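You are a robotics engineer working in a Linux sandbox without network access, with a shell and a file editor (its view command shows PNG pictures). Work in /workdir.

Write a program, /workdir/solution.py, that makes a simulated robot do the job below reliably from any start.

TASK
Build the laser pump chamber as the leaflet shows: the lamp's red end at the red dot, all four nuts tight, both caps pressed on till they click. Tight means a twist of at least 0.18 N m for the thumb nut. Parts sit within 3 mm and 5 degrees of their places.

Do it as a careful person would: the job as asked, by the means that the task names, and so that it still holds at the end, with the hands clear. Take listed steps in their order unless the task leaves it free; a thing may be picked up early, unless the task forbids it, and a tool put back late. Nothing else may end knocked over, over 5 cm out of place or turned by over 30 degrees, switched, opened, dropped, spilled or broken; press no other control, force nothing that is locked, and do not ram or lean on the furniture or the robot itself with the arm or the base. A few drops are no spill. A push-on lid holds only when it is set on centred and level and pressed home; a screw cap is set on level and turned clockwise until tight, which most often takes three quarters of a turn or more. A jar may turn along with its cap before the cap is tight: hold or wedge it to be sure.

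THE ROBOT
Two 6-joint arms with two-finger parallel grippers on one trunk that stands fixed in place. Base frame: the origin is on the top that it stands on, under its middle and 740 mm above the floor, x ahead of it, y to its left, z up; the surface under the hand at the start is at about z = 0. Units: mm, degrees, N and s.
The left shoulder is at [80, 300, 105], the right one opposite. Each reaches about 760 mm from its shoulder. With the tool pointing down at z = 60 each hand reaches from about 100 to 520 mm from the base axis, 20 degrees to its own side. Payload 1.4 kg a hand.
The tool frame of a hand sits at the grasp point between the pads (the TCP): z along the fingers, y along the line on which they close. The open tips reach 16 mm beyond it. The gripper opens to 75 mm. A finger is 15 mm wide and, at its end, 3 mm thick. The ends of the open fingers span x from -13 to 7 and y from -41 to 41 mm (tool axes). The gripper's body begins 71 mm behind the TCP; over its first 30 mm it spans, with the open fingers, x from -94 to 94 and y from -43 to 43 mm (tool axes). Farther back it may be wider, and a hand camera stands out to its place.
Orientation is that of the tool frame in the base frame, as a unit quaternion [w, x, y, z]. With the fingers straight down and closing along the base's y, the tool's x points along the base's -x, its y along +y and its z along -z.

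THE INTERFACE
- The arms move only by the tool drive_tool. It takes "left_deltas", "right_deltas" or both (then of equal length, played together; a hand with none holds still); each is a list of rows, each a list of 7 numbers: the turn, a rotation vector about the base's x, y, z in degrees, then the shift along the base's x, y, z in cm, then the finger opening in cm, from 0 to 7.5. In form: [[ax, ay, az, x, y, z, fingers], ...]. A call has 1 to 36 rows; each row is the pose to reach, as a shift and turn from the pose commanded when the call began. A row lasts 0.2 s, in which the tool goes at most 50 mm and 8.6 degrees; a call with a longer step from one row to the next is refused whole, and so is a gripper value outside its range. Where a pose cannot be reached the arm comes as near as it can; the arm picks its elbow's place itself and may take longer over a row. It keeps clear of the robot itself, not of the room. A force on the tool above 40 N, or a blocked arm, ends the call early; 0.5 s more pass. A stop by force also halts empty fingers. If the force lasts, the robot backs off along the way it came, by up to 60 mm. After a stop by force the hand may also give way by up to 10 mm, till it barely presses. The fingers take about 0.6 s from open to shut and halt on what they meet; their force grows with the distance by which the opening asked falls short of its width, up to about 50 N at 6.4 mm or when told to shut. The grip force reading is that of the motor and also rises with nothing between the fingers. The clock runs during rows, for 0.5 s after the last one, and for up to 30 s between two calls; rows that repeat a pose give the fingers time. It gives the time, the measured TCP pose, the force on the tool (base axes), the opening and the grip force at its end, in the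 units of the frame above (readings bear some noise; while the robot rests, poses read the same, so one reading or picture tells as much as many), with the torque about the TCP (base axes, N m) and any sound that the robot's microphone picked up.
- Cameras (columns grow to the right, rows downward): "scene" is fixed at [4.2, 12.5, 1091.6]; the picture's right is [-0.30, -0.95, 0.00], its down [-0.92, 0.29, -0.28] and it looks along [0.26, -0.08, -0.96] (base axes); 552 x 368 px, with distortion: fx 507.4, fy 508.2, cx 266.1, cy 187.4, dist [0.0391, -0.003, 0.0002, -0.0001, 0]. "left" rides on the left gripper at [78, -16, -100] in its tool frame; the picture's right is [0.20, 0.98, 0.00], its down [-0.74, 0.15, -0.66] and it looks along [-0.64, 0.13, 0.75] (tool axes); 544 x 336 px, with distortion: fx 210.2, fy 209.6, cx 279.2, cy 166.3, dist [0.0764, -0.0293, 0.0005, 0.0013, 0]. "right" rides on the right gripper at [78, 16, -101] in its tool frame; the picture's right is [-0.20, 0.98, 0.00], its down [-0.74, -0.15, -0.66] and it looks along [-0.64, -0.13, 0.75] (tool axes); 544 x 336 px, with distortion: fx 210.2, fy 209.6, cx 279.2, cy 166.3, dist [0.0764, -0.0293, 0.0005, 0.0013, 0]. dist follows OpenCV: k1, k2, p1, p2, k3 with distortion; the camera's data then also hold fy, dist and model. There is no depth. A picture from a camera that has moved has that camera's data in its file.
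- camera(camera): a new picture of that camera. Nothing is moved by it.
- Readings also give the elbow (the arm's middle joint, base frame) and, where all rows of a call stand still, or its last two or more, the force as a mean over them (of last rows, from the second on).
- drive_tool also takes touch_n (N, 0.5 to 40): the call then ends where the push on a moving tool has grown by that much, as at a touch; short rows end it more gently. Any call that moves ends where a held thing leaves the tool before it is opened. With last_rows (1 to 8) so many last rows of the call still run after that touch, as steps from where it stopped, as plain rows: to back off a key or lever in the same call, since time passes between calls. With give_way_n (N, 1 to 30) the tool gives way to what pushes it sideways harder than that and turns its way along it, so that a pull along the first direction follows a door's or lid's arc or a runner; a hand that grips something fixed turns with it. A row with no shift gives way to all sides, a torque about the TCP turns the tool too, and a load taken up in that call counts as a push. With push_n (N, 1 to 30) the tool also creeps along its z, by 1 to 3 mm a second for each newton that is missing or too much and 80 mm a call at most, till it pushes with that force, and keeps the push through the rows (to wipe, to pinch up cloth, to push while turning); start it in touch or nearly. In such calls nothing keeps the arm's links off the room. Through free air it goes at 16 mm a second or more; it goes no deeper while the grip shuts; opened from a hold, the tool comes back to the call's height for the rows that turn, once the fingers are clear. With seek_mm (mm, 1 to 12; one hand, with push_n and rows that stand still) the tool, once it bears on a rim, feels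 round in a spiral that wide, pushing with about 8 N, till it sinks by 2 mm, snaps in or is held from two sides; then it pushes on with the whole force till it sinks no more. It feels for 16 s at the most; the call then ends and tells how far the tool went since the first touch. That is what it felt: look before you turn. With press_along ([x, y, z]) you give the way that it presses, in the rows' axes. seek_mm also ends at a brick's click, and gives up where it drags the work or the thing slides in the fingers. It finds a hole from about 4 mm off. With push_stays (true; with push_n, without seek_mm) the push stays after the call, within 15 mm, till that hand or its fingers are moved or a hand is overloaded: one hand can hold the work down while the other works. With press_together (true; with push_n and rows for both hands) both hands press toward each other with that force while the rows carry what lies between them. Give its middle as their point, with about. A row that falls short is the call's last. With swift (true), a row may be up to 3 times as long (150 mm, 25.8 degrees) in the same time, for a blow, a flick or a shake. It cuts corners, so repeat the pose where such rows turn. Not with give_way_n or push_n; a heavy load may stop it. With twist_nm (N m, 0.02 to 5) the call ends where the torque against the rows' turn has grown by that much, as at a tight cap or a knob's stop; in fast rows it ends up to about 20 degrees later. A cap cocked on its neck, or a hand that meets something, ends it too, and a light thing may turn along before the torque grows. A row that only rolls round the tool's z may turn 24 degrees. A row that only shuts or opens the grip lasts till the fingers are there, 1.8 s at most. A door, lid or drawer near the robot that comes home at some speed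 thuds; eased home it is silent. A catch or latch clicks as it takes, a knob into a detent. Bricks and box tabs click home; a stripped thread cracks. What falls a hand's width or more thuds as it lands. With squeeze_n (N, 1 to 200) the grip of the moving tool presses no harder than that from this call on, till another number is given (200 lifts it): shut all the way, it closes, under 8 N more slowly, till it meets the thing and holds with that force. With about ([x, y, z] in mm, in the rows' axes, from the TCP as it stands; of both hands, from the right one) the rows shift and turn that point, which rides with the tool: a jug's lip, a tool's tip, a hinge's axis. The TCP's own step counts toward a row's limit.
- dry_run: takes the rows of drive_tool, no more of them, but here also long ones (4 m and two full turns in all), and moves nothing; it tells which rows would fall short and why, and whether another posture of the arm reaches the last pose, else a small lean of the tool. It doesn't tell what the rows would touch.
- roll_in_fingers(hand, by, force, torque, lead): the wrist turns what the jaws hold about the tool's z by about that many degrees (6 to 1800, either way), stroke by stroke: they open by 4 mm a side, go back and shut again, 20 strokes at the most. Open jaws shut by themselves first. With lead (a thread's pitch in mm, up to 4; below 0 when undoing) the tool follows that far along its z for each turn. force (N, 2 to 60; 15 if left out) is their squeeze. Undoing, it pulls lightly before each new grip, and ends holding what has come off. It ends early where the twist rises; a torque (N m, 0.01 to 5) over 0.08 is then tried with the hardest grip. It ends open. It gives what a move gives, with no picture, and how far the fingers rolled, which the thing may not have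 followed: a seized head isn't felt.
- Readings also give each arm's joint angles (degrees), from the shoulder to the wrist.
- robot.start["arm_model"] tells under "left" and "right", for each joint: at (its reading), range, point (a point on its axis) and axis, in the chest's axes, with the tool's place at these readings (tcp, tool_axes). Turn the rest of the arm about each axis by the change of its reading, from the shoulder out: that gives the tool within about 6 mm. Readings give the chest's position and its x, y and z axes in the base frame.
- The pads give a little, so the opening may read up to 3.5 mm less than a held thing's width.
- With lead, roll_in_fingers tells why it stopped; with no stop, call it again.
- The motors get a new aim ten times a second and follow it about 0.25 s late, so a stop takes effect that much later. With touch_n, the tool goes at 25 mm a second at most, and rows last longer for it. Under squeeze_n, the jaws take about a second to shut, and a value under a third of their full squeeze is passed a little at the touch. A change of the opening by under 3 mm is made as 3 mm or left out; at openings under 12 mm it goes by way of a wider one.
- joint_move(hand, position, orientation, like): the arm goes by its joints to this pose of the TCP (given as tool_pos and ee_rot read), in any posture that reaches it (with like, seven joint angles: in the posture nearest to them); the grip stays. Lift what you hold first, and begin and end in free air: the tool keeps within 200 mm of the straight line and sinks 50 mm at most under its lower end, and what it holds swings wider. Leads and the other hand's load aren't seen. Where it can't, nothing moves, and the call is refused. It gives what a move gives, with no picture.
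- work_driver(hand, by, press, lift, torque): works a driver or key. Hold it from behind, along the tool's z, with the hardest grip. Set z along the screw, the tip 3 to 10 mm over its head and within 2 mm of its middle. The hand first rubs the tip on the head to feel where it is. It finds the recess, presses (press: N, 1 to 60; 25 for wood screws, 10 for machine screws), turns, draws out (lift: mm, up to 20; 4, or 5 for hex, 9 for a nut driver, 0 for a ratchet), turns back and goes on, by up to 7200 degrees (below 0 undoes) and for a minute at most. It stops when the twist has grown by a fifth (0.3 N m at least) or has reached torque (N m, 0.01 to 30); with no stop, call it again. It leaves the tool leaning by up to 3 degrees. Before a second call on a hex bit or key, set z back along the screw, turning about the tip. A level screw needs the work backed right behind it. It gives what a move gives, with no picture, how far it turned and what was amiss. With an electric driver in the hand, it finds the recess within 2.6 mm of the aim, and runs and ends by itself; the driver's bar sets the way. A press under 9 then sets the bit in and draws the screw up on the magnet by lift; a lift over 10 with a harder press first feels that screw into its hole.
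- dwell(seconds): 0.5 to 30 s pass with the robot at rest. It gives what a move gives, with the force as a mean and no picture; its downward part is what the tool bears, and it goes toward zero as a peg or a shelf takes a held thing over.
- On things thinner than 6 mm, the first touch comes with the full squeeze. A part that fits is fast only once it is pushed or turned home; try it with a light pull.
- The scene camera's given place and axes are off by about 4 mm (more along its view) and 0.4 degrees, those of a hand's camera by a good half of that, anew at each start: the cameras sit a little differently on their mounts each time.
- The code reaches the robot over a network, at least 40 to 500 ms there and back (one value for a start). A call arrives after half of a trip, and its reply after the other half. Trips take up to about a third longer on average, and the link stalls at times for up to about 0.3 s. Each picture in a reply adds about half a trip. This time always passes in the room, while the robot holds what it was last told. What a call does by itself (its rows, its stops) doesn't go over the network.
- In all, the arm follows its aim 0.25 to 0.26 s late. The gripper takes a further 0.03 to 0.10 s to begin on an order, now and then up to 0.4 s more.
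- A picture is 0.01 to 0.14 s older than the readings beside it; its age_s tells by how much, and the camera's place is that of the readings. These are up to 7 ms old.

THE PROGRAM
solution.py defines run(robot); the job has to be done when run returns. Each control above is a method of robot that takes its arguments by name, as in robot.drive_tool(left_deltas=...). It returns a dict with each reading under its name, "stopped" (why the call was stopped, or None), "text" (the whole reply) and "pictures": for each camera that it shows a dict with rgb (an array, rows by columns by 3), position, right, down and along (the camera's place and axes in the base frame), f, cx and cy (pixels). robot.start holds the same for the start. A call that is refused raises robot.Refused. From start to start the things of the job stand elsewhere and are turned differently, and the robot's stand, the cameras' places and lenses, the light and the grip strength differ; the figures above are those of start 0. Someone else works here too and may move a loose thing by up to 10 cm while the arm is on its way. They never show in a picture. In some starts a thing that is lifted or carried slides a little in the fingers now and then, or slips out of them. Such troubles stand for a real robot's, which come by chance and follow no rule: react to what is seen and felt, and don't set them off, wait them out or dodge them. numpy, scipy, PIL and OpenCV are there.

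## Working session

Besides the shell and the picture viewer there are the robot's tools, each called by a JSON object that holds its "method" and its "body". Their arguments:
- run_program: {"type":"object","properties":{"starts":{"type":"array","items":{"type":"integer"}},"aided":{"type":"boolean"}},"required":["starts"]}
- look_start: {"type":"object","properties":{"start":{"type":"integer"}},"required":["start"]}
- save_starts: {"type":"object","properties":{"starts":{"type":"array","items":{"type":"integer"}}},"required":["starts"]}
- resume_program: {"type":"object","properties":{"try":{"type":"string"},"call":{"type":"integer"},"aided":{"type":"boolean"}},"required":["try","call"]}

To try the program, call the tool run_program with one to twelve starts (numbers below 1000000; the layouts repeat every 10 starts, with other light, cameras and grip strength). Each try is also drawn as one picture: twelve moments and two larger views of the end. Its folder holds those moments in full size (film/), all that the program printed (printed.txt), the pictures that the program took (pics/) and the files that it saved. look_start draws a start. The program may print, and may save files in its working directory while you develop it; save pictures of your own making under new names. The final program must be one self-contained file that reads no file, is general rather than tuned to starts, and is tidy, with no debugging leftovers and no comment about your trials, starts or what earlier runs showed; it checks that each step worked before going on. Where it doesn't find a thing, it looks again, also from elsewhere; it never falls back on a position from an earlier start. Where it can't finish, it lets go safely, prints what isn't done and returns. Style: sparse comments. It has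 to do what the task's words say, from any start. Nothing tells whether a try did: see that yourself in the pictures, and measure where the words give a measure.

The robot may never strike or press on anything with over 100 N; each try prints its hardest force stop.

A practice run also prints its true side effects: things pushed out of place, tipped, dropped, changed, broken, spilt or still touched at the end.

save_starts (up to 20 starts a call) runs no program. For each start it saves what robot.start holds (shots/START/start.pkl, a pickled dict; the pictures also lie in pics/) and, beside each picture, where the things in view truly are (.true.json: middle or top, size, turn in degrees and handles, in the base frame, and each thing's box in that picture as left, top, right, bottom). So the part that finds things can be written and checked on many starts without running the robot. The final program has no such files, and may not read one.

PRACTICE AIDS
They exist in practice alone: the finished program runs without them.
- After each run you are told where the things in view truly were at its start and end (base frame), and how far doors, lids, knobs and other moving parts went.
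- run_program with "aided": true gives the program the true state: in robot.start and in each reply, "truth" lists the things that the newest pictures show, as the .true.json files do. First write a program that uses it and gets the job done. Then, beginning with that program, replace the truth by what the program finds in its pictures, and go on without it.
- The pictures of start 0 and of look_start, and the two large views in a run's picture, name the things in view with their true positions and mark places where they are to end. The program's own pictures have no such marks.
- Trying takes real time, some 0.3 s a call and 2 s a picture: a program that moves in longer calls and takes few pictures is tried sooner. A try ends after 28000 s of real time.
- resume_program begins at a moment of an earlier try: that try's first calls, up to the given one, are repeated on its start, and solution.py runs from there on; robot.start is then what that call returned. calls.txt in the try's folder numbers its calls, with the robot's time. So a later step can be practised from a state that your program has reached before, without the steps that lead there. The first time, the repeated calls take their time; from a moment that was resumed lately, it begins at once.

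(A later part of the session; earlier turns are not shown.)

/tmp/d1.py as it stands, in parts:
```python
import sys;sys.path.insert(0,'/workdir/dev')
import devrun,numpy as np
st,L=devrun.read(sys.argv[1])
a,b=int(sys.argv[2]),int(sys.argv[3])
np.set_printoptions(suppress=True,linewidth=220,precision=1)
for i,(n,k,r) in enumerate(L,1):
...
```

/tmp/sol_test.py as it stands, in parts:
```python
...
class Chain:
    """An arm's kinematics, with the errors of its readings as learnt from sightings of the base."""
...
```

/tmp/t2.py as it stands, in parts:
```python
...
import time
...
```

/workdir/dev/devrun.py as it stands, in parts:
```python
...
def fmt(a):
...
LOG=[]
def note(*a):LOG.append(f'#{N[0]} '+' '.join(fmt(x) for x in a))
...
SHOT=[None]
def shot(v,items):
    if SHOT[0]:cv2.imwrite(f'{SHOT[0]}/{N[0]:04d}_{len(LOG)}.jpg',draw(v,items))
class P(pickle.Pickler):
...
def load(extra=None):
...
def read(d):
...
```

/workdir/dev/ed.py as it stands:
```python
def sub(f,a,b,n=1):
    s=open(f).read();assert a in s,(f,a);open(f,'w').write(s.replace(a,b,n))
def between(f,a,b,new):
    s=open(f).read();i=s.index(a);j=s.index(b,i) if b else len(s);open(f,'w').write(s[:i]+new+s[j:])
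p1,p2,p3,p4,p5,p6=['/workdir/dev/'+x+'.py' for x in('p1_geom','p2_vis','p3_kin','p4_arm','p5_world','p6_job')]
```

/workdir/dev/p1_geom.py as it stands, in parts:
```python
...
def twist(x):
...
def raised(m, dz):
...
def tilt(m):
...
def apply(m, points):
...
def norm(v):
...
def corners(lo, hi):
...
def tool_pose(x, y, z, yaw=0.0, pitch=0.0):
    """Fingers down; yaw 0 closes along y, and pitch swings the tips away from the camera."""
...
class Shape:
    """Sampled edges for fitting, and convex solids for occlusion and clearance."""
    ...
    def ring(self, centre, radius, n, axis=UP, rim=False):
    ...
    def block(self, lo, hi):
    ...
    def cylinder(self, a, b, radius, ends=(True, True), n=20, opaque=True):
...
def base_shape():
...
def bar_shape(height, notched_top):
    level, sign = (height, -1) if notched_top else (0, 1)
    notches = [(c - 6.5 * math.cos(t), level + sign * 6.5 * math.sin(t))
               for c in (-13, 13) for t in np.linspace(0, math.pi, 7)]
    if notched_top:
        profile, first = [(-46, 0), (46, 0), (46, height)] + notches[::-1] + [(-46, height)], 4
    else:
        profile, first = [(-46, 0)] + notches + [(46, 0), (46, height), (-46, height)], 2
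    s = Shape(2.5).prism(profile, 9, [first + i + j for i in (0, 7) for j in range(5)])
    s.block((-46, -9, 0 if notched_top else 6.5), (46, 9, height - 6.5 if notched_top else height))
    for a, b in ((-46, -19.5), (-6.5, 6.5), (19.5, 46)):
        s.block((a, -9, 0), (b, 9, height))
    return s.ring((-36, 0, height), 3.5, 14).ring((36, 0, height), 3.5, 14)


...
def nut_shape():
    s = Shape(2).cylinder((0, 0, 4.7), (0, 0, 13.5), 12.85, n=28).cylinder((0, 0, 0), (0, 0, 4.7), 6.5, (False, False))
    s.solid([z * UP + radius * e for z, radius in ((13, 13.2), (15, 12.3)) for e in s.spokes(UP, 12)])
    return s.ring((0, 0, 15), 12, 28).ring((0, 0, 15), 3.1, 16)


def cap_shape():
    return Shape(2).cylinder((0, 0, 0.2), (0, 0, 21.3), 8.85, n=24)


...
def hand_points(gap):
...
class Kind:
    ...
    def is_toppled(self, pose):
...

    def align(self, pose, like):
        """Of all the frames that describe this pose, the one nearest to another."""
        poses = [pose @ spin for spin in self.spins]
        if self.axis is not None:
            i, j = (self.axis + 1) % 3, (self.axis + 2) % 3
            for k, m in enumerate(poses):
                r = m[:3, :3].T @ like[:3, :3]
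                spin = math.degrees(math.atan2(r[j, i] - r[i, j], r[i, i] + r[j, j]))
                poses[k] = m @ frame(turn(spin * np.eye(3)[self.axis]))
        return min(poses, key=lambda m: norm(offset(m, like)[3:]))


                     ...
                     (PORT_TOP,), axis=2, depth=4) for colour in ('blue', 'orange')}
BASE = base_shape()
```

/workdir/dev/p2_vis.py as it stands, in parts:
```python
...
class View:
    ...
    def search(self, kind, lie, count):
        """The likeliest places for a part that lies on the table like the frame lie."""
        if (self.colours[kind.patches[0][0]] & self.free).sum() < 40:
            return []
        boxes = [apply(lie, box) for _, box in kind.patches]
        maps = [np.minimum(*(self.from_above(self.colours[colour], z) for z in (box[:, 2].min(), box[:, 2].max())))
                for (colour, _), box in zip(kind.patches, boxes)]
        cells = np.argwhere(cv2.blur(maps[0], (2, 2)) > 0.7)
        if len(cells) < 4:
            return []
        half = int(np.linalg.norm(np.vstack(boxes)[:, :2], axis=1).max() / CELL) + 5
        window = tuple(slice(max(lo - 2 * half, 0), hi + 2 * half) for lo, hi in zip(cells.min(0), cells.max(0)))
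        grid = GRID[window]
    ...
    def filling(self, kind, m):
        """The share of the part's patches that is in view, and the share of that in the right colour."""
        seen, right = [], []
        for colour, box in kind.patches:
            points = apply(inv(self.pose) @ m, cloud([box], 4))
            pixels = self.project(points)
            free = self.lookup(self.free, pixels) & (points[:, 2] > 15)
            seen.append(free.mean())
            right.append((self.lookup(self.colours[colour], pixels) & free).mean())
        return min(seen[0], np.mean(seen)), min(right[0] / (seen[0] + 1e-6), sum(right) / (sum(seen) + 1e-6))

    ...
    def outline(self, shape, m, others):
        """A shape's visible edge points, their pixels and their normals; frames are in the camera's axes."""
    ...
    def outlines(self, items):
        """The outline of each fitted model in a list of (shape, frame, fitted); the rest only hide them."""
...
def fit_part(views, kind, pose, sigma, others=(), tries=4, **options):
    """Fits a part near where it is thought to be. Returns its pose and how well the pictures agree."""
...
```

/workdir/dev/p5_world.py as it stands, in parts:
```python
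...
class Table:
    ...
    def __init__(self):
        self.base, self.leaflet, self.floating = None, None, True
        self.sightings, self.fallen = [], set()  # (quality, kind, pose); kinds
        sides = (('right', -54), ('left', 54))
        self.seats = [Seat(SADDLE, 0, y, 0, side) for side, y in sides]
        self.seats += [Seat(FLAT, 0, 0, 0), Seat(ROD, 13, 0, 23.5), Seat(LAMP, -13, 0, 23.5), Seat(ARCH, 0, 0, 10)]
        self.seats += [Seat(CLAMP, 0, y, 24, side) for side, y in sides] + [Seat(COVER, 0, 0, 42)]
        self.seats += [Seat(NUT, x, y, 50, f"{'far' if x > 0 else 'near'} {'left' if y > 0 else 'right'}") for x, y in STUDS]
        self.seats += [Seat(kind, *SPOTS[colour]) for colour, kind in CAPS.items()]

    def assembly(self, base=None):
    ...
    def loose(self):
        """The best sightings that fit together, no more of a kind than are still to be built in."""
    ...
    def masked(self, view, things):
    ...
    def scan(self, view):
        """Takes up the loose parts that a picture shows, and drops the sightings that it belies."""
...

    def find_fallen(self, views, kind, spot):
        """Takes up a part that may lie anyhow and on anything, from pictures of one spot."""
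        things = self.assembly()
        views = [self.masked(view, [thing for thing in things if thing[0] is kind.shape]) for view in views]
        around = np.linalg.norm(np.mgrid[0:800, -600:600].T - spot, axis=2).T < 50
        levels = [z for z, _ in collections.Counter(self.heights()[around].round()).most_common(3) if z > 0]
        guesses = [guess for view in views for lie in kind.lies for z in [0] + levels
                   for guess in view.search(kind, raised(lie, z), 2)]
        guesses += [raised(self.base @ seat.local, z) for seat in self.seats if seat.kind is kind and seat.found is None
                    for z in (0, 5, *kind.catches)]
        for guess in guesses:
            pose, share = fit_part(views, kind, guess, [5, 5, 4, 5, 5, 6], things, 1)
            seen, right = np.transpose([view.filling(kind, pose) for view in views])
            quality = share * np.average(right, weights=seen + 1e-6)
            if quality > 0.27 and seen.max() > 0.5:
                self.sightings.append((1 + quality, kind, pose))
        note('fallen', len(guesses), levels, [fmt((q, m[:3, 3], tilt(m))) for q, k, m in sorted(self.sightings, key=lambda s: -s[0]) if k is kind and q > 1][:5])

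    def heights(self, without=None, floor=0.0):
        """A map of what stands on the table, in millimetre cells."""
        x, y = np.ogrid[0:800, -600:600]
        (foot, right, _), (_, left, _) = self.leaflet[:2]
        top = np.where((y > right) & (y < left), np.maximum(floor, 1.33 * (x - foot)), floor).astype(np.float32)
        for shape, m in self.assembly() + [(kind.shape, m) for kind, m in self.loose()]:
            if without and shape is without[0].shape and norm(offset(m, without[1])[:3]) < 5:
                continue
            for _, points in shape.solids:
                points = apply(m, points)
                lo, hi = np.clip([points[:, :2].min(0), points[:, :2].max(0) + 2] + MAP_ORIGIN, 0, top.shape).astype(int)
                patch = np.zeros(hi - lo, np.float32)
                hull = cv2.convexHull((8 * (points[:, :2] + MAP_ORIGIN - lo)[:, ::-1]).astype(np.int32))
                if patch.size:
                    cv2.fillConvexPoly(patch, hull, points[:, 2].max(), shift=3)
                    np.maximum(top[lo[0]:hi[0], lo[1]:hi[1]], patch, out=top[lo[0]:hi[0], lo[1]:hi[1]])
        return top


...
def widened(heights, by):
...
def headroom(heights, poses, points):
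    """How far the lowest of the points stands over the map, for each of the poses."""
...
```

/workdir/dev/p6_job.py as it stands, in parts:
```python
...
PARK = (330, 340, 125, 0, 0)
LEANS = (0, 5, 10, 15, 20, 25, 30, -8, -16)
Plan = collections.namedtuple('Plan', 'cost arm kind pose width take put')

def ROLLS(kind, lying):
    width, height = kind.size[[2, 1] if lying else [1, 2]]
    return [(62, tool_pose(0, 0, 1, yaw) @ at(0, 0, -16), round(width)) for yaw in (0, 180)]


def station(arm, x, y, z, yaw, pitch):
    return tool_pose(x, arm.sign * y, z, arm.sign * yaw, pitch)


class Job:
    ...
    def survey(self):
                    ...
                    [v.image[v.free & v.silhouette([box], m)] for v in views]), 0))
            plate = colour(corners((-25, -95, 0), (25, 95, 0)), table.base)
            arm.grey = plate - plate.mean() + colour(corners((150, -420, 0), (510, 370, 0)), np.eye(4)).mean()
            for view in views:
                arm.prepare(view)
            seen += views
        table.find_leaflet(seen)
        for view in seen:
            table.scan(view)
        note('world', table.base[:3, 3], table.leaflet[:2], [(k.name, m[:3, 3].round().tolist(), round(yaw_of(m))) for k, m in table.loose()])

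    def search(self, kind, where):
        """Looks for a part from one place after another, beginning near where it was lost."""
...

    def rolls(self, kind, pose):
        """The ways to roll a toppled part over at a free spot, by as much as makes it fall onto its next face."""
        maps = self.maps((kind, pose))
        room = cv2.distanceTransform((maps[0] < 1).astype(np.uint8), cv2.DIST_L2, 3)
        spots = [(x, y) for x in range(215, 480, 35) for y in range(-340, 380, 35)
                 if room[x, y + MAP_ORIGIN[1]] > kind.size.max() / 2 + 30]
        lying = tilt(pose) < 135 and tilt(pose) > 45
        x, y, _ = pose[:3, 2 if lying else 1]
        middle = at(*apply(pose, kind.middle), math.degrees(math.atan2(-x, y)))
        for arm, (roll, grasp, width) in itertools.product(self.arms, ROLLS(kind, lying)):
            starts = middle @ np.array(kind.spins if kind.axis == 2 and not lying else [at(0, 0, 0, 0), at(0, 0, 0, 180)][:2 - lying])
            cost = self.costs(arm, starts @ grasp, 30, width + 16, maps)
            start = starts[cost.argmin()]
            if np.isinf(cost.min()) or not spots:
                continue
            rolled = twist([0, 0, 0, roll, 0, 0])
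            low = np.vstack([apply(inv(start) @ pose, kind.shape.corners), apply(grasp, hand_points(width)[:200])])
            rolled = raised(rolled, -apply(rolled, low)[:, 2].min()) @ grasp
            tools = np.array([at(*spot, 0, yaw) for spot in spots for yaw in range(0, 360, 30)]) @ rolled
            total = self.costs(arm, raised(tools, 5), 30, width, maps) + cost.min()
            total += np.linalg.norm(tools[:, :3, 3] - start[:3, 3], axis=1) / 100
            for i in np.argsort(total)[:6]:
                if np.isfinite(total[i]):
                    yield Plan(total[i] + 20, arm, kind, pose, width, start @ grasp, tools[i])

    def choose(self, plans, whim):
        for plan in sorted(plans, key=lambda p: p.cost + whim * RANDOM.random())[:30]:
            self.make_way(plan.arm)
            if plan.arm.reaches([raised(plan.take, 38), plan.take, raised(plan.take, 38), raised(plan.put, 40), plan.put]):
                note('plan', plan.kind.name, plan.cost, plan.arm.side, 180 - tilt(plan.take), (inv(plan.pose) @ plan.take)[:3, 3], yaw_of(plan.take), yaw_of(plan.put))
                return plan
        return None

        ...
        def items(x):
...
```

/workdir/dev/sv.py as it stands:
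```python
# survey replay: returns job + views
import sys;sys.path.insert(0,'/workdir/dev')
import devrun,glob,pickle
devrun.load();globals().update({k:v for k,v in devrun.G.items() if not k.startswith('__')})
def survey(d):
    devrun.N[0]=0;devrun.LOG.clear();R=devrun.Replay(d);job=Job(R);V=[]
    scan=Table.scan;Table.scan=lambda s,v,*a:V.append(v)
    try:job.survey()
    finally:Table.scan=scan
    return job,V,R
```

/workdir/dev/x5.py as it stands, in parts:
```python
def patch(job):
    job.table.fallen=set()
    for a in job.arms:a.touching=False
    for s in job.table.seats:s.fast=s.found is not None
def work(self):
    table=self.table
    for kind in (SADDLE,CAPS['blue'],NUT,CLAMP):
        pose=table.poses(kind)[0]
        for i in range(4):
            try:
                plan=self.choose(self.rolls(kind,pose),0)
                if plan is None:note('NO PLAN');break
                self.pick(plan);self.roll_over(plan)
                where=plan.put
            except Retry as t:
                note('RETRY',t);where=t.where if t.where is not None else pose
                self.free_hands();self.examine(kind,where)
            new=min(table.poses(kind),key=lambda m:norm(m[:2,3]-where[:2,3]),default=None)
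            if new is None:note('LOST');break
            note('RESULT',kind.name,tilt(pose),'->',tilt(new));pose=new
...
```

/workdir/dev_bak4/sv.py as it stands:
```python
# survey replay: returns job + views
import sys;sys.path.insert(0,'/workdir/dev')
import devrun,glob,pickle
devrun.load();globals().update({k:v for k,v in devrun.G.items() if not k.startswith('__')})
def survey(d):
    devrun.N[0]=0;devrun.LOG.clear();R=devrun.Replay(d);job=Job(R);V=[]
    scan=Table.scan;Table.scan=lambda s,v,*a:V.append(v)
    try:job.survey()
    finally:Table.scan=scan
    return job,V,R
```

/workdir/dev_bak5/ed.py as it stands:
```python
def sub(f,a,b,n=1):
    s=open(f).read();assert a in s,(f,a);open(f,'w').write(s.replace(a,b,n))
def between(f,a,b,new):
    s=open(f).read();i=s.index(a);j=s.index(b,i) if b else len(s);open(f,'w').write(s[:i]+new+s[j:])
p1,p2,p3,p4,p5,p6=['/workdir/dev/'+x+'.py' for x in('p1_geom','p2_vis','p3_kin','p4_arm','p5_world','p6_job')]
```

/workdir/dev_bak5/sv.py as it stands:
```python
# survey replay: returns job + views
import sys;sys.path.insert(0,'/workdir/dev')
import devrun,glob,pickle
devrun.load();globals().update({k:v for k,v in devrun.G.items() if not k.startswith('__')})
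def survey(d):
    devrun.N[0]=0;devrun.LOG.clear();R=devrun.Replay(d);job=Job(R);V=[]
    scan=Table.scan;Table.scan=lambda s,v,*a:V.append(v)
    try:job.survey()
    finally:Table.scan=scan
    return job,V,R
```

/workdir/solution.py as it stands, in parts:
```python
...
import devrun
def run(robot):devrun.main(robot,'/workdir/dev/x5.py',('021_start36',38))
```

View /workdir/v/a.png

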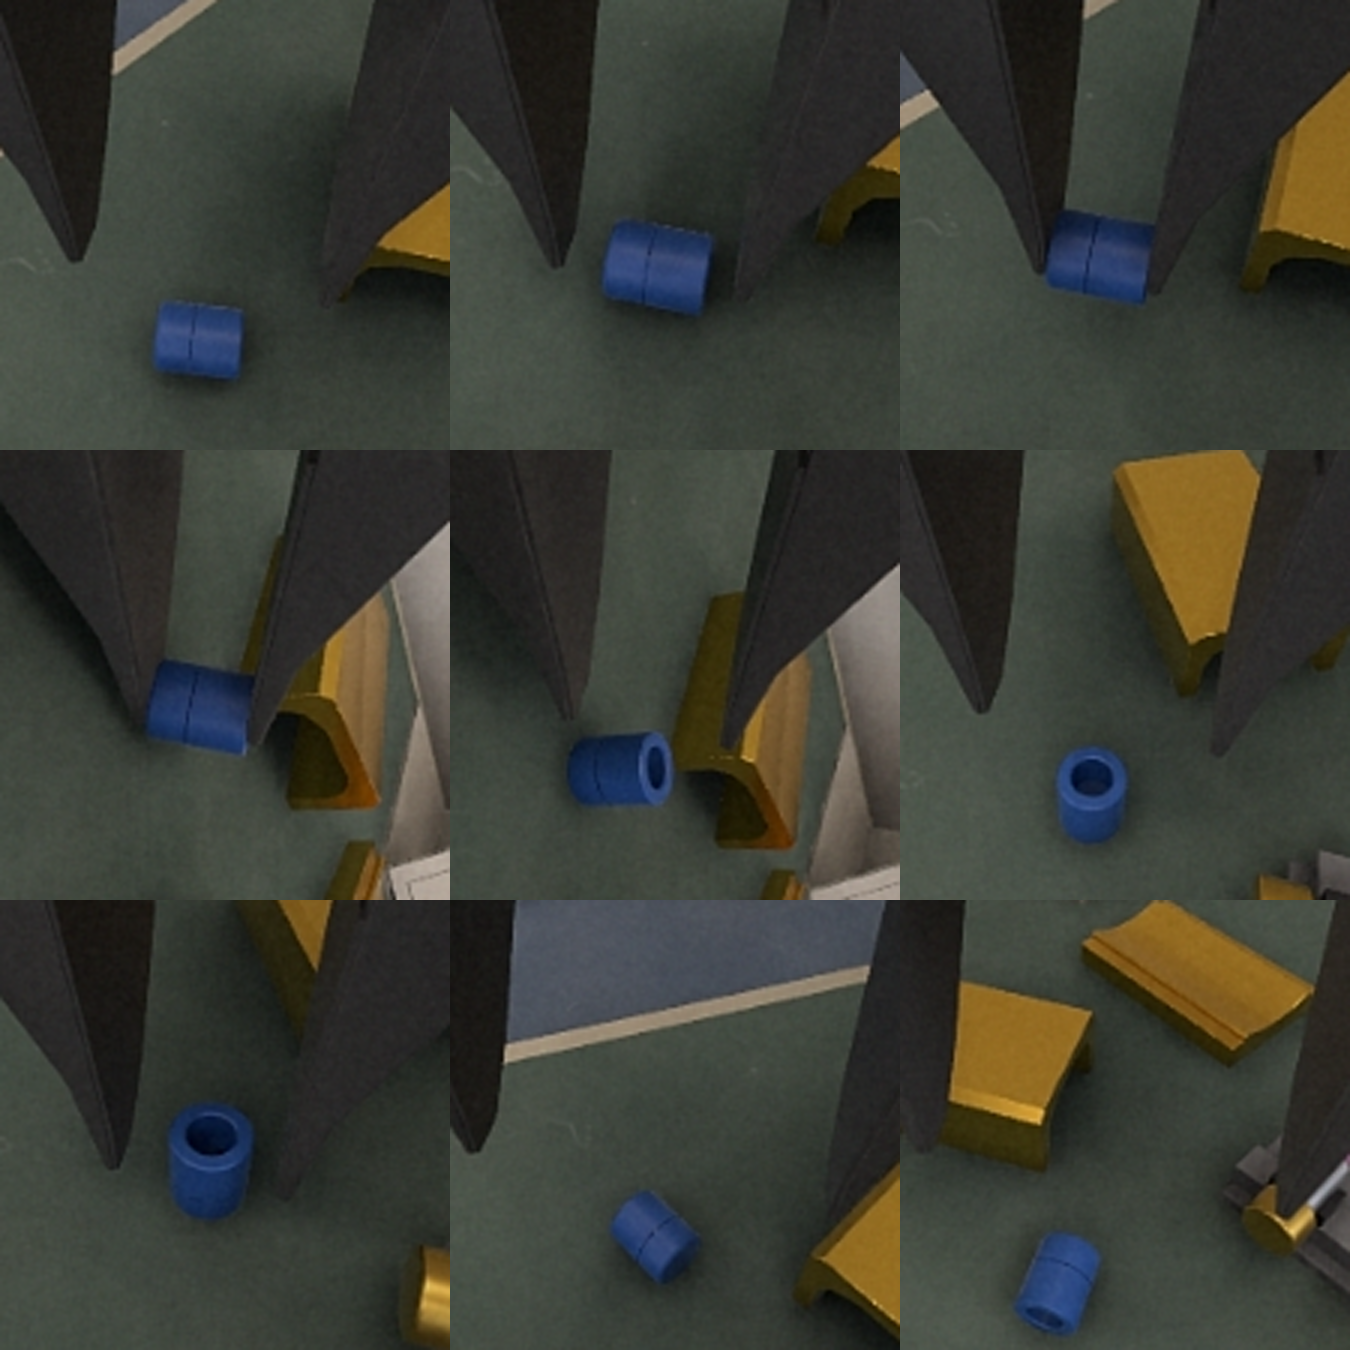

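```bash
cd /workdir && python3 - <<'EOF'
import sys;sys.path.insert(0,'dev')
import devrun,glob
for d in sorted(glob.glob('runs/021*'))[:4]:
    import pickle
    st=pickle.load(open(d+'/log.pkl','rb'))
    print([{k:v for k,v in t.items() if k in('name','centre','size','yaw')} for t in st['truth'] if any(n in t['name'] for n in('rest','rod','lamp'))])
print([t['name'] for t in st['truth']])
EOF
python3 dev/z.py 023 2.5 130 60 400 260 186 199 197 2>&1 | tail -1; python3 dev/d1.py runs/023_start36 186 200 | grep camera
```

```text
[{'name': 'tube clamp', 'centre': [289.0, -325.0, 9.0], 'size': [18.0, 92.0, 18.0], 'yaw': -94.0}, {'name': 'tube clamp', 'centre': [258.0, -400.0, 9.0], 'size': [18.0, 92.0, 18.0], 'yaw': -68.0}, {'name': 'laser rod', 'centre': [304.0, 209.0, 20.0], 'size': [152.0, 17.0, 17.0], 'yaw': -108.0}, {'name': 'arc lamp', 'centre': [259.0, 224.0, 20.0], 'size': [172.0, 17.0, 17.0], 'yaw': -108.0}, {'name': 'tube rest', 'centre': [282.0, 216.0, 10.0], 'size': [130.0, 90.0, 20.0], 'yaw': -108.0}]
[{'name': 'tube clamp', 'centre': [425.0, -228.0, 9.0], 'size': [18.0, 92.0, 18.0], 'yaw': -107.0}, {'name': 'tube clamp', 'centre': [344.0, -345.0, 9.0], 'size': [18.0, 92.0, 18.0], 'yaw': -82.0}, {'name': 'laser rod', 'centre': [227.0, 99.0, 20.0], 'size': [152.0, 17.0, 17.0], 'yaw': -97.0}, {'name': 'arc lamp', 'centre': [179.0, 105.0, 20.0], 'size': [172.0, 17.0, 17.0], 'yaw': -97.0}]
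[{'name': 'tube clamp', 'centre': [353.0, -285.0, 9.0], 'size': [18.0, 92.0, 18.0], 'yaw': -119.0}, {'name': 'tube clamp', 'centre': [339.0, -387.0, 9.0], 'size': [18.0, 92.0, 18.0], 'yaw': -125.0}, {'name': 'laser rod', 'centre': [315.0, 233.0, 20.0], 'size': [152.0, 17.0, 17.0], 'yaw': -115.0}, {'name': 'arc lamp', 'centre': [272.0, 253.0, 20.0], 'size': [172.0, 17.0, 17.0], 'yaw': -115.0}, {'name': 'tube rest', 'centre': [294.0, 242.0, 10.0], 'size': [130.0, 90.0, 20.0], 'yaw': -115.0}]
[{'name': 'tube clamp', 'centre': [242.0, -333.0, 9.0], 'size': [18.0, 92.0, 18.0], 'yaw': -83.0}, {'name': 'tube clamp', 'centre': [318.0, -404.0, 9.0], 'size': [18.0, 92.0, 18.0], 'yaw': -88.0}, {'name': 'laser rod', 'centre': [313.0, 214.0, 20.0], 'size': [152.0, 17.0, 17.0], 'yaw': -117.0}, {'name': 'arc lamp', 'centre': [270.0, 235.0, 20.0], 'size': [172.0, 17.0, 17.0], 'yaw': -117.0}, {'name': 'tube rest', 'centre': [292.0, 224.0, 10.0], 'size': [130.0, 90.0, 20.0], 'yaw': -117.0}]
['tube saddle', 'tube clamp', 'tube saddle', 'tube clamp', 'flat reflector', 'arched reflector', 'laser rod', 'arc lamp', 'chamber cover', 'thumb nut', 'thumb nut', 'thumb nut', 'thumb nut', 'blue port cap', 'orange port cap', 'tube rest']
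IndexError: list index out of range
187 camera {'camera': 'left'}
190 camera {'camera': 'left'}
192 camera {'camera': 'left'}
195 camera {'camera': 'left'}
197 camera {'camera': 'left'}
199 camera {'camera': 'left'}
```

```bash
cd /workdir && cat > /tmp/e5.py <<'EOF'
exec(open('/workdir/dev/ed.py').read())
sub(p1,"    return Shape(2).cylinder((0, 0, 0.2), (0, 0, 21.3), 8.85, n=24)","    return Shape(2).cylinder((0, 0, 0.2), (0, 0, 21.3), 8.85, n=24).ring((0, 0, 0.2), 5.3, 18, -UP)")
sub(p1,"    return s.ring((0, 0, 15), 12, 28).ring((0, 0, 15), 3.1, 16)","    s.ring((0, 0, 0), 6.5, 20, -UP).ring((0, 0, 0), 3.1, 16, -UP)\n    return s.ring((0, 0, 15), 12, 28).ring((0, 0, 15), 3.1, 16)")
sub(p1,"    return s.ring((-36, 0, height), 3.5, 14).ring((36, 0, height), 3.5, 14)","    for x in (-36, 36):\n        s.ring((x, 0, height), 3.5, 14).ring((x, 0, 0), 3.5, 14, -UP)\n    return s")
sub(p1,"BASE = base_shape()\n","BASE = base_shape()\nREST = Shape().block((-23, -65, -20), (23, 65, -14)).block((-23, 48, -20), (23, 65, 0)).block((-23, -65, -20), (23, -48, 0))\n")
sub(p1,'''    def align(self, pose, like):''','''    def patches_at(self, pose):
        if self.axis is not None or not self.is_toppled(pose):
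            return self.patches
        up, half = pose[2, :3].round(), self.size / 2 - 1
        return [(self.patches[0][0], self.middle + 0.8 * up * half + corners(-half, half) * (1 - 0.8 * np.abs(up)))]

    def align(self, pose, like):''')
sub(p2,"boxes = [apply(lie, box) for _, box in kind.patches]","boxes = [apply(lie, box) for _, box in kind.patches_at(lie)]")
sub(p2,"        for colour, box in kind.patches:\n            points","        for colour, box in kind.patches_at(m):\n            points")
sub(p5,"        self.base, self.leaflet, self.floating = None, None, True\n","        self.base, self.leaflet, self.rests, self.floating = None, None, [], True\n")
sub(p5,"in self.assembly() + [(kind.shape, m) for kind, m in self.loose()]:","in self.assembly() + self.rests + [(kind.shape, m) for kind, m in self.loose()]:")
sub(p6,"            table.scan(view)\n        note('world'","            table.scan(view)\n        table.rests = [(REST, pose) for kind, pose in table.loose() if kind.axis == 1]\n        note('world'")
between(p5,"    def find_fallen(","    def heights(",'''    def find_fallen(self, views, kind, spot):
        """Takes up a part that may lie anyhow and on anything, from pictures of one spot."""
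        things = self.assembly()
        alike = [(k.shape, m) for k, m in self.loose() if k.patches[0][0] == kind.patches[0][0]]
        views = [self.masked(view, alike + [thing for thing in things if thing[0] is kind.shape]) for view in views]
        around = np.linalg.norm(np.mgrid[0:800, -600:600].T - spot, axis=2).T < 50
        levels = [z for z, _ in collections.Counter(self.heights()[around].round()).most_common(3) if z > 0]
        guesses = [guess for view in views for lie in kind.lies for z in [0] + levels
                   for guess in view.search(kind, raised(lie, z), 2)]
        guesses += [raised(self.base @ seat.local, z) for seat in self.seats if seat.kind is kind and seat.found is None
                    for z in (0, 5, *kind.catches)]

        def judged(guess, sigma, tries):
            pose, share = fit_part(views, kind, guess, sigma, things, tries)
            seen, right = np.transpose([view.filling(kind, pose) for view in views])
            quality = share * np.average(right, weights=seen + 1e-6)
            items = [(kind.shape, pose, True)] + [(shape, m, False) for shape, m in things]
            points = sum(len(outline[1]) for view in views for outline in view.outlines(items))
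            sound = seen.max() > 0.5 and apply(pose, kind.shape.corners)[:, 2].min() > -5
            return sound * quality * math.sqrt(points), quality, pose
        found = sorted((judged(guess, [5, 5, 1.5, 0.7, 0.7, 6], 1) for guess in guesses
                        if norm(guess[:2, 3] - spot) < 130), key=lambda f: -f[0])
        note('fallen', len(guesses), len(found), levels, [fmt((s, q, m[:3, 3], tilt(m))) for s, q, m in found[:4]])
        loosened = [judged(pose, [5, 5, 5, 8, 8, 6], 6) for _, _, pose in found[:4]]
        note('  loose', [fmt((s, q, m[:3, 3], tilt(m))) for s, q, m in loosened])
        score, quality, pose = max(found[:1] + [(0.8 * f[0], *f[1:]) for f in loosened], key=lambda f: f[0],
                                   default=(0, 0, None))
        if score > 0 and quality > 0.27:
            self.sightings.append((1 + quality, kind, pose))

''')
between(p6,"    def rolls(","    def choose(",'''    def rolls(self, kind, pose):
        """The ways to roll a toppled part at a free spot, by as much as makes it fall onto its next face."""
        maps = self.maps((kind, pose))
        taken = widened(maps[0], 14)
        on_side = 45 < tilt(pose) < 135
        x, y, _ = pose[:3, 2 if on_side else 1]
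        middle = at(*apply(pose, kind.middle), math.degrees(math.atan2(-x, y)))
        starts = middle @ np.array(kind.spins[:1] if on_side else kind.spins)
        width = round(kind.size[2 if on_side else 1])
        spots = np.array([at(x, y, 0, yaw) for x in range(200, 480, 30) for y in range(-360, 380, 30)
                          if taken[x, y + MAP_ORIGIN[1]] < 1 for yaw in range(0, 360, 30)])
        for arm, yaw, lean in itertools.product(self.arms, (0, 180), (0, 12)):
            grasp = tool_pose(0, 0, 1, yaw, lean) @ at(0, 0, -16)
            costs = self.costs(arm, starts @ grasp, 30, width + 16, maps)
            if np.isinf(costs.min()):
                continue
            start, rolled = starts[costs.argmin()], twist([0, 0, 0, ROLL, 0, 0])
            part = apply(rolled @ inv(start) @ pose, kind.shape.corners)
            lift = -min(part[:, 2].min(), apply(rolled @ grasp, hand_points(width))[:, 2].min())
            tools = spots[headroom(taken, spots, part * [1, 1, 0]) > -1] @ raised(rolled @ grasp, lift)
            total = self.costs(arm, raised(tools, 4), 30, width, maps) + costs.min() + lean / 4
            total += np.linalg.norm(tools[:, :3, 3] - start[:3, 3], axis=1) / 100
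            total += np.maximum(0, 200 - (tools @ [-44, 0, -135, 1])[:, 0]) / 15
            for i in np.argsort(total)[:10]:
                if np.isfinite(total[i]):
                    yield Plan(total[i] + 30, arm, kind, pose, width, start @ grasp, tools[i])

''')
between(p6,"def ROLLS(","def station(","")
sub(p6,"LEANS = (0, 5,","ROLL = 64\nLEANS = (0, 5,")
sub('/workdir/dev/devrun.py',"{N[0]:04d}_{len(LOG)}.jpg","{N[0]:04d}_{len(os.listdir(SHOT[0]))}.jpg")
sub('/workdir/dev/x5.py',"    job.table.fallen=set()\n","    job.table.fallen=set();job.table.rests=[(REST,m) for k,m in job.table.loose() if k.axis==1]\n")
sub('/workdir/dev/x5.py',"(SADDLE,CAPS['blue'],NUT,CLAMP)","(SADDLE,CLAMP,CAPS['blue'])")
sub('/workdir/dev/x5.py',"range(4)","range(6 if kind is SADDLE else 4)")
EOF
python3 /tmp/e5.py;OMP_NUM_THREADS=1 python3 /tmp/t2.py runs/021_start36
```

```text
runs/021_start36 15
saddle 0 40 31.4 right [ 212. -213.   29.] [ 0.  0. -1.] [ 200. -165.   21.] [ 0.   0.9 -0.4] 64 1.0
saddle 90 40 31.3 right [ 219. -203.   26.] [ 0.  0. -1.] [ 200. -165.   22.] [ 0.   0.9 -0.4] 26 1.0
saddle 180 40 31.4 right [ 212. -213.   29.] [ 0.  0. -1.] [ 200. -165.   21.] [ 0.   0.9 -0.4] 116 1.0
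clamp 0 40 36.9 right [ 367. -345.   26.] [ 0.  0. -1.] [222. 167.  21.] [ 0.4  0.8 -0.4] 64 1.0
clamp 90 20 39.2 right [ 366. -355.   26.] [ 0.2  0.1 -1. ] [ 280. -349.   23.] [ 0.6 -0.7 -0.4] 26 0.6
clamp 180 40 36.9 right [ 367. -345.   26.] [ 0.  0. -1.] [222. 167.  21.] [ 0.4  0.8 -0.4] 116 1.0
thumb nut 0 40 33.2 left [453.  49.  24.] [ 0.  0. -1.] [402. 283.  21.] [ 0.4 -0.8 -0.4] 64 1.6
thumb nut 90 10 36.5 left [450.  42.  30.] [ 0.2  0.  -1. ] [250. 251.  23.] [ 0.6 -0.7 -0.4] 26 0.5
thumb nut 180 40 33.2 left [453.  49.  24.] [ 0.  0. -1.] [402. 283.  22.] [ 0.4 -0.8 -0.4] 116 1.6
blue cap 0 40 32.0 left [455. 108.  28.] [ 0.  0. -1.] [402. 283.  21.] [ 0.4 -0.8 -0.4] 64 1.5
blue cap 90 20 32.4 left [455.  97.  26.] [ 0.  0. -1.] [402. 283.  21.] [ 0.4 -0.8 -0.4] 26 0.7
blue cap 180 40 32.0 left [455. 108.  28.] [ 0.  0. -1.] [402. 283.  21.] [ 0.4 -0.8 -0.4] 116 1.3
```

{"method": "resume_program", "body": {"try": "021_start36", "call": 38, "aided": true}}

```text
start 36: the program ran to its end; ended at 547 s after 336 calls; force stops 0; side effects: none; picture: runs/024_start36/film.png
truly, at the start (base frame, mm): tube saddle middle [320.0, -170.0, 12.0], turned -93.0 degrees; tube clamp middle [295.0, -278.0, 9.0], turned -85.0 degrees; tube saddle middle [210.0, -212.0, 12.0], turned -124.0 degrees; tube clamp middle [367.0, -342.0, 9.0], turned -71.0 degrees; flat reflector middle [446.0, 197.0, 7.0], turned -6.0 degrees; arched reflector middle [473.0, 306.0, 15.0], turned 25.0 degrees; laser rod middle [349.0, 215.0, 20.0], turned -93.0 degrees; arc lamp middle [301.0, 217.0, 20.0], turned -93.0 degrees; chamber cover middle [437.0, -233.0, 13.0], turned -89.0 degrees; thumb nut middle [450.0, 51.0, 8.0], turned -85.0 degrees;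 thumb nut middle [467.0, -2.0, 8.0], turned -56.0 degrees; thumb nut middle [477.0, -83.0, 8.0], turned -68.0 degrees; thumb nut middle [434.0, -134.0, 8.0], turned -99.0 degrees; blue port cap middle [449.0, 110.0, 11.0], turned -83.0 degrees; orange port cap middle [491.0, 75.0, 11.0], turned -79.0 degrees; tube rest middle [325.0, 216.0, 10.0], turned -93.0 degrees
truly, at the end (base frame, mm): tube saddle middle [197.0, -113.0, 9.0], turned -84.0 degrees; tube clamp middle [326.0, -294.0, 9.0], turned -55.0 degrees; tube saddle middle [207.0, -262.0, 9.0], turned -91.0 degrees; tube clamp middle [204.0, -41.0, 9.0], turned 95.0 degrees; flat reflector middle [446.0, 197.0, 7.0], turned -6.0 degrees; arched reflector middle [473.0, 306.0, 15.0], turned 25.0 degrees; laser rod middle [349.0, 215.0, 20.0], turned -93.0 degrees; arc lamp middle [301.0, 217.0, 20.0], turned -93.0 degrees; chamber cover middle [437.0, -233.0, 13.0], turned -89.0 degrees; thumb nut middle [450.0, 51.0, 8.0], turned -85.0 degrees; thumb nut middle [467.0, -2.0, 8.0], turned -56.0 degrees; thumb nut middle [477.0, -83.0, 8.0], turned -68.0 degrees; thumb nut middle [434.0, -134.0, 8.0], turned -99.0 degrees; blue port cap middle [399.0, 280.0, 11.0], turned 4.0 degrees; orange port cap middle [491.0, 75.0, 11.0], turned -79.0 degrees; tube rest middle [325.0, 216.0, 10.0], turned -93.0 degrees
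```

```bash
cd /workdir && grep -v "refit\|base 0\|hold\|gripped\|  loose\|fallen" runs/024_start36/notes.txt | cut -c1-170 | head -90
```

```text
#40 plan saddle 31.58 right 0.00 [-0.0 -0.0 29.0] -34.79 -0.00
#52   set down [0.3 -0.2 2.0 -0.2 -0.0 -0.1] [0.6 -1.3 -0.7]
#57 EVENT None None True
#59 EVENT None None True
#60 EVENT None None True
#61 RETRY the right arm was held up on its way
#68   lies [196.5 -108.0 9.9] 90.15 Terr[1.0 0.2 0.9]y-77t90
#68   lies [321.3 -170.7 0.0] 0.32 Terr[0.3 -2.6 0.0]y-95t0
#68 RESULT saddle 0.11 -> 90.15
#71 plan saddle 33.19 left 0.00 [0.1 17.0 12.0] 12.09 -0.00
#83   set down [-2.3 4.1 -8.7 2.4 1.0 -0.0] [0.5 1.2 2.8]
#91 EVENT None None True
#91 lagging [-11.2 6.4 -8.1 0.7 -1.8 1.9] [0.3 -0.8 0.7]
#92 EVENT None None True
#93 RETRY the right arm was held up on its way
#99   lies [321.3 -170.7 0.0] 0.32 Terr[-2.7 1.4 0.0]y-94t0
#99 RESULT saddle 90.15 -> 0.32
#100 plan saddle 31.69 right 0.00 [-0.0 0.1 29.0] -3.07 -0.00
#113   set down [0.5 -0.4 1.9 -0.6 -0.4 -0.2] [0.5 -1.5 0.4]
#118 EVENT None None True
#120 EVENT None None True
#121 EVENT None None True
#122 RETRY the right arm was held up on its way
#129   lies [213.7 -241.0 17.9] 92.05 Terr[5.9 9.0 8.4]y-91t90
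#129 RESULT saddle 0.32 -> 92.05
#130 plan saddle 31.73 right 0.00 [-0.6 17.0 11.4] -3.89 30.00
#132 RETRY the saddle is not where it was
#141   lies [206.8 -249.7 8.9] 89.47 Terr[-0.7 0.3 -0.0]y-91t90
#141 RESULT saddle 92.05 -> 89.47
#161 NO PLAN
#162 plan clamp 33.13 right 0.00 [-0.0 -0.1 26.0] 18.45 -0.00
#174   set down [-1.2 -6.1 -12.5 -5.2 -0.4 -0.5] [0.6 -1.4 6.4]
#179 EVENT None None True
#181 EVENT None None True
#182 EVENT None None True
#183 RETRY the right arm was held up on its way
#190   lies [295.3 -279.2 -1.9] 0.08 Terr[-0.7 -1.2 -1.9]y-83t0
#190 RESULT clamp 0.18 -> 0.08
#191 plan clamp 30.67 right 0.00 [0.0 -0.0 26.0] 4.62 30.00
#203 EVENT None stopped in row 6 (right hand): the arm was blocked (forearm on something outside); the com False
#203   set down [-2.6 2.0 -0.3 -0.5 0.7 1.1] [0.4 -1.8 0.4]
#210 EVENT None stopped in row 3 (right hand): the arm was blocked (forearm on something outside); the com False
#216   lies [321.7 -287.3 -1.4] 0.83 Terr[-1.2 -1.3 -1.4]y-59t0
#216 RESULT clamp 0.08 -> 0.83
#217 plan clamp 31.03 right 0.00 [-0.2 0.1 26.0] 30.42 30.00
#230 EVENT None stopped in row 6 (right hand): the arm was blocked; the commanded pose is now the measured False
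#230   set down [-1.8 3.0 0.2 -0.1 0.3 0.9] [-0.8 -2.9 0.4]
#237 EVENT None stopped in row 3 (right hand): the arm was blocked (forearm on something outside); the com False
#243   lies [321.5 -287.6 -2.4] 1.45 Terr[-0.3 -0.6 -2.4]y-59t0
#243 RESULT clamp 0.83 -> 1.45
#244 plan clamp 31.03 right 0.00 [-0.3 0.3 26.0] 30.46 30.00
#255   set down [-2.4 3.1 0.3 0.6 0.3 0.2] [2.6 -1.7 4.3]
#262 EVENT None stopped in row 3 (right hand): the arm was blocked (forearm on something outside); the com False
#263 EVENT None stopped in row 2 (right hand): the arm was blocked; the commanded pose is now the measured False
#263 RETRY the right arm was held up on its way
#267 lagging [-4.6 0.4 -2.4 -0.7 0.2 0.3] [1.5 -0.4 -0.4]
#271   lies [325.1 -295.5 -2.1] 0.93 Terr[-1.0 -1.3 -2.1]y-55t0
#271 RESULT clamp 1.45 -> 0.93
#273 plan blue cap 32.00 left 0.00 [-0.0 0.0 27.7] -30.00 30.00
#285   set down [-0.7 -0.8 2.9 0.2 0.3 -0.5] [0.1 0.1 0.1]
#298   lies [400.5 283.0 7.4] 90.42 Terr[6.8 -1.7 -1.7]y33t88
#298 RESULT blue cap 0.02 -> 90.42
#299 plan blue cap 31.80 left 0.00 [-0.0 17.0 10.6] 36.24 30.00
#310   set down [0.1 0.6 2.3 0.9 0.0 0.1] [-1.0 -0.6 0.8]
#323   lies [404.0 275.4 19.6] 179.95 Terr[7.0 -0.6 -2.2]y70t180
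#323 RESULT blue cap 90.42 -> 179.95
#324 plan blue cap 30.52 left 0.00 [-0.0 -0.0 -6.2] 15.00 30.00
#336   set down [-0.1 0.7 3.1 0.2 -0.0 0.1] [-0.2 0.2 -0.1]
#349   lies [391.6 280.7 7.1] 89.86 Terr[7.2 -1.7 -1.9]y39t90
#349 RESULT blue cap 179.95 -> 89.86
#350 plan blue cap 31.84 left 0.00 [0.0 17.0 10.8] 37.97 30.00
#361   set down [-0.9 -1.1 2.4 0.1 0.1 -0.2] [-1.1 0.5 1.6]
#374   lies [405.7 279.1 -1.4] 0.21 Terr[6.7 -1.0 -1.7]y4t0
#374 RESULT blue cap 89.86 -> 0.21
#374 cpu 37.95
```

```bash
cd /workdir && cat > /tmp/t3.py <<'EOF'
exec(open('/workdir/dev/sv.py').read())
st,L=devrun.read('runs/024_start36');st0=pickle.load(open('runs/021_start36/log.pkl','rb'))
def pts(ch,q):
    m=np.eye(4);P=[]
    for screw,point,a in zip(ch.screws,ch.points,np.radians(q-ch.home)):
        P.append(apply(m,point));m=m@(np.eye(4)+np.sin(a)*screw+(1-np.cos(a))*(screw@screw))
    return np.array(P),m@ch.tool
for i in (52,57,83,91,113,118,174,179,203,210,230,255,262,285,310,336,361):
    n,k,r=L[i-39];side='left' if 'left_deltas' in k else 'right'
    ch=Chain(st0,side);q=np.array(r[side+'_joint angles'])[ch.joints];P,T=pts(ch,q)
    print(i,side,q.round(),P[3].round(),P[4].round(),P[5].round(),T[:3,3].round(),(r['stopped'] or '')[:70],[l for l in r['text'].split('\n') if 'reach' in l][:1])
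print(apply(inv(ch.tool),ch.points[3:]))
EOF
python3 /tmp/t3.py | cut -c1-330; ls runs/024_start36/film | head -20
```

```text
52 right [  4.   2. 156.  14.  25.   6.] [ 236. -287.  163.] [ 284. -283.   95.] [ 244. -254.   75.] [ 198. -136.   20.]  []
57 right [ -2.   3. 152.  32.  24.  -8.] [ 252. -305.  173.] [ 283. -306.   94.] [ 243. -272.   85.] [ 196. -154.   32.]  ["right hand out of reach, approached as far as the arm can: row 5 (row 5: the arm would meet the robot's body; short by 8.0 mm and 0.0 degrees)"]
83 left [ 66.  35. 115. -39.  68.  79.] [203. -15. 137.] [237. -91. 148.] [ 232. -111.   99.] [ 190. -235.   54.]  []
91 right [ 17. -27. 133.  61.  89.  -3.] [ 205. -255.  331.] [ 258. -238.  268.] [ 229. -246.  224.] [ 217. -250.   87.]  ["right hand out of reach, approached as far as the arm can: row 7 (row 7: the arm would meet the robot's body; short by 14.0 mm and 2.0 degrees)"]
113 right [  5.   1. 157.  13.  25.   8.] [ 231. -286.  164.] [ 281. -281.   97.] [ 242. -253.   76.] [ 196. -135.   20.]  []
118 right [ -1.   2. 152.  31.  24.  -7.] [ 249. -304.  174.] [ 282. -305.   97.] [ 242. -272.   86.] [ 196. -153.   32.]  ["right hand out of reach, approached as far as the arm can: row 4 (row 4: the arm would meet the robot's body; short by 5.0 mm and 0.0 degrees)"]
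174 right [  5.   1. 157.  12.  21.   9.] [ 231. -286.  164.] [ 283. -282.   98.] [ 243. -252.   79.] [ 197. -130.   32.]  []
179 right [ -2.   4. 152.  33.  20. -10.] [ 255. -307.  169.] [ 283. -308.   90.] [ 243. -274.   84.] [ 197. -152.   38.]  ["right hand out of reach, approached as far as the arm can: row 5 (row 5: the arm would meet the robot's body; short by 8.0 mm and 0.0 degrees)"]
203 right [ 42.  27. 122.  54. 151.  26.] [298. -89. 161.] [303. -84.  77.] [ 292. -135.   77.] [ 311. -259.   19.] stopped in row 6 (right hand): the arm was blocked (forearm on somethi []
210 right [ 42.  29. 117.  69. 148.  37.] [310. -78. 167.] [302. -85.  84.] [ 290. -136.   91.] [ 294. -263.   38.] stopped in row 3 (right hand): the arm was blocked (forearm on somethi []
230 right [ 42.  27. 122.  54. 151.  26.] [298. -89. 159.] [302. -85.  75.] [ 291. -136.   76.] [ 310. -261.   18.] stopped in row 6 (right hand): the arm was blocked; the commanded pose []
255 right [ 42.  28. 122.  54. 152.  25.] [296. -89. 157.] [301. -84.  74.] [ 290. -136.   74.] [ 311. -261.   18.]  []
262 right [ 42.  29. 118.  68. 150.  35.] [308. -80. 162.] [301. -86.  78.] [ 289. -137.   86.] [ 296. -266.   35.] stopped in row 3 (right hand): the arm was blocked (forearm on somethi []
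285 left [-26.  23. 127.  16.  25.  12.] [327. 432. 166.] [377. 457. 104.] [360. 413.  80.] [387. 290.  24.]  []
310 left [-27.  24. 126.  18.  24.  11.] [329. 435. 165.] [378. 459. 101.] [360. 414.  79.] [387. 290.  24.]  []
336 left [-26.  24. 126.  17.  25.  11.] [329. 433. 165.] [378. 458. 102.] [361. 413.  79.] [387. 290.  23.]  []
361 left [-26.  24. 126.  18.  25.  11.] [329. 434. 166.] [379. 459. 103.] [361. 414.  80.] [388. 291.  24.]  []
[[ -43.93   -0.45 -240.28]
 [ -83.48   -0.29 -166.28]
 [ -43.93   -0.02 -130.97]]
00_52s.png
01_70s.png
02_96s.png
03_119s.png
04_140s.png
05_179s.png
06_217s.png
07_273s.png
08_324s.png
09_384s.png
10_476s.png
11_547s.png
```

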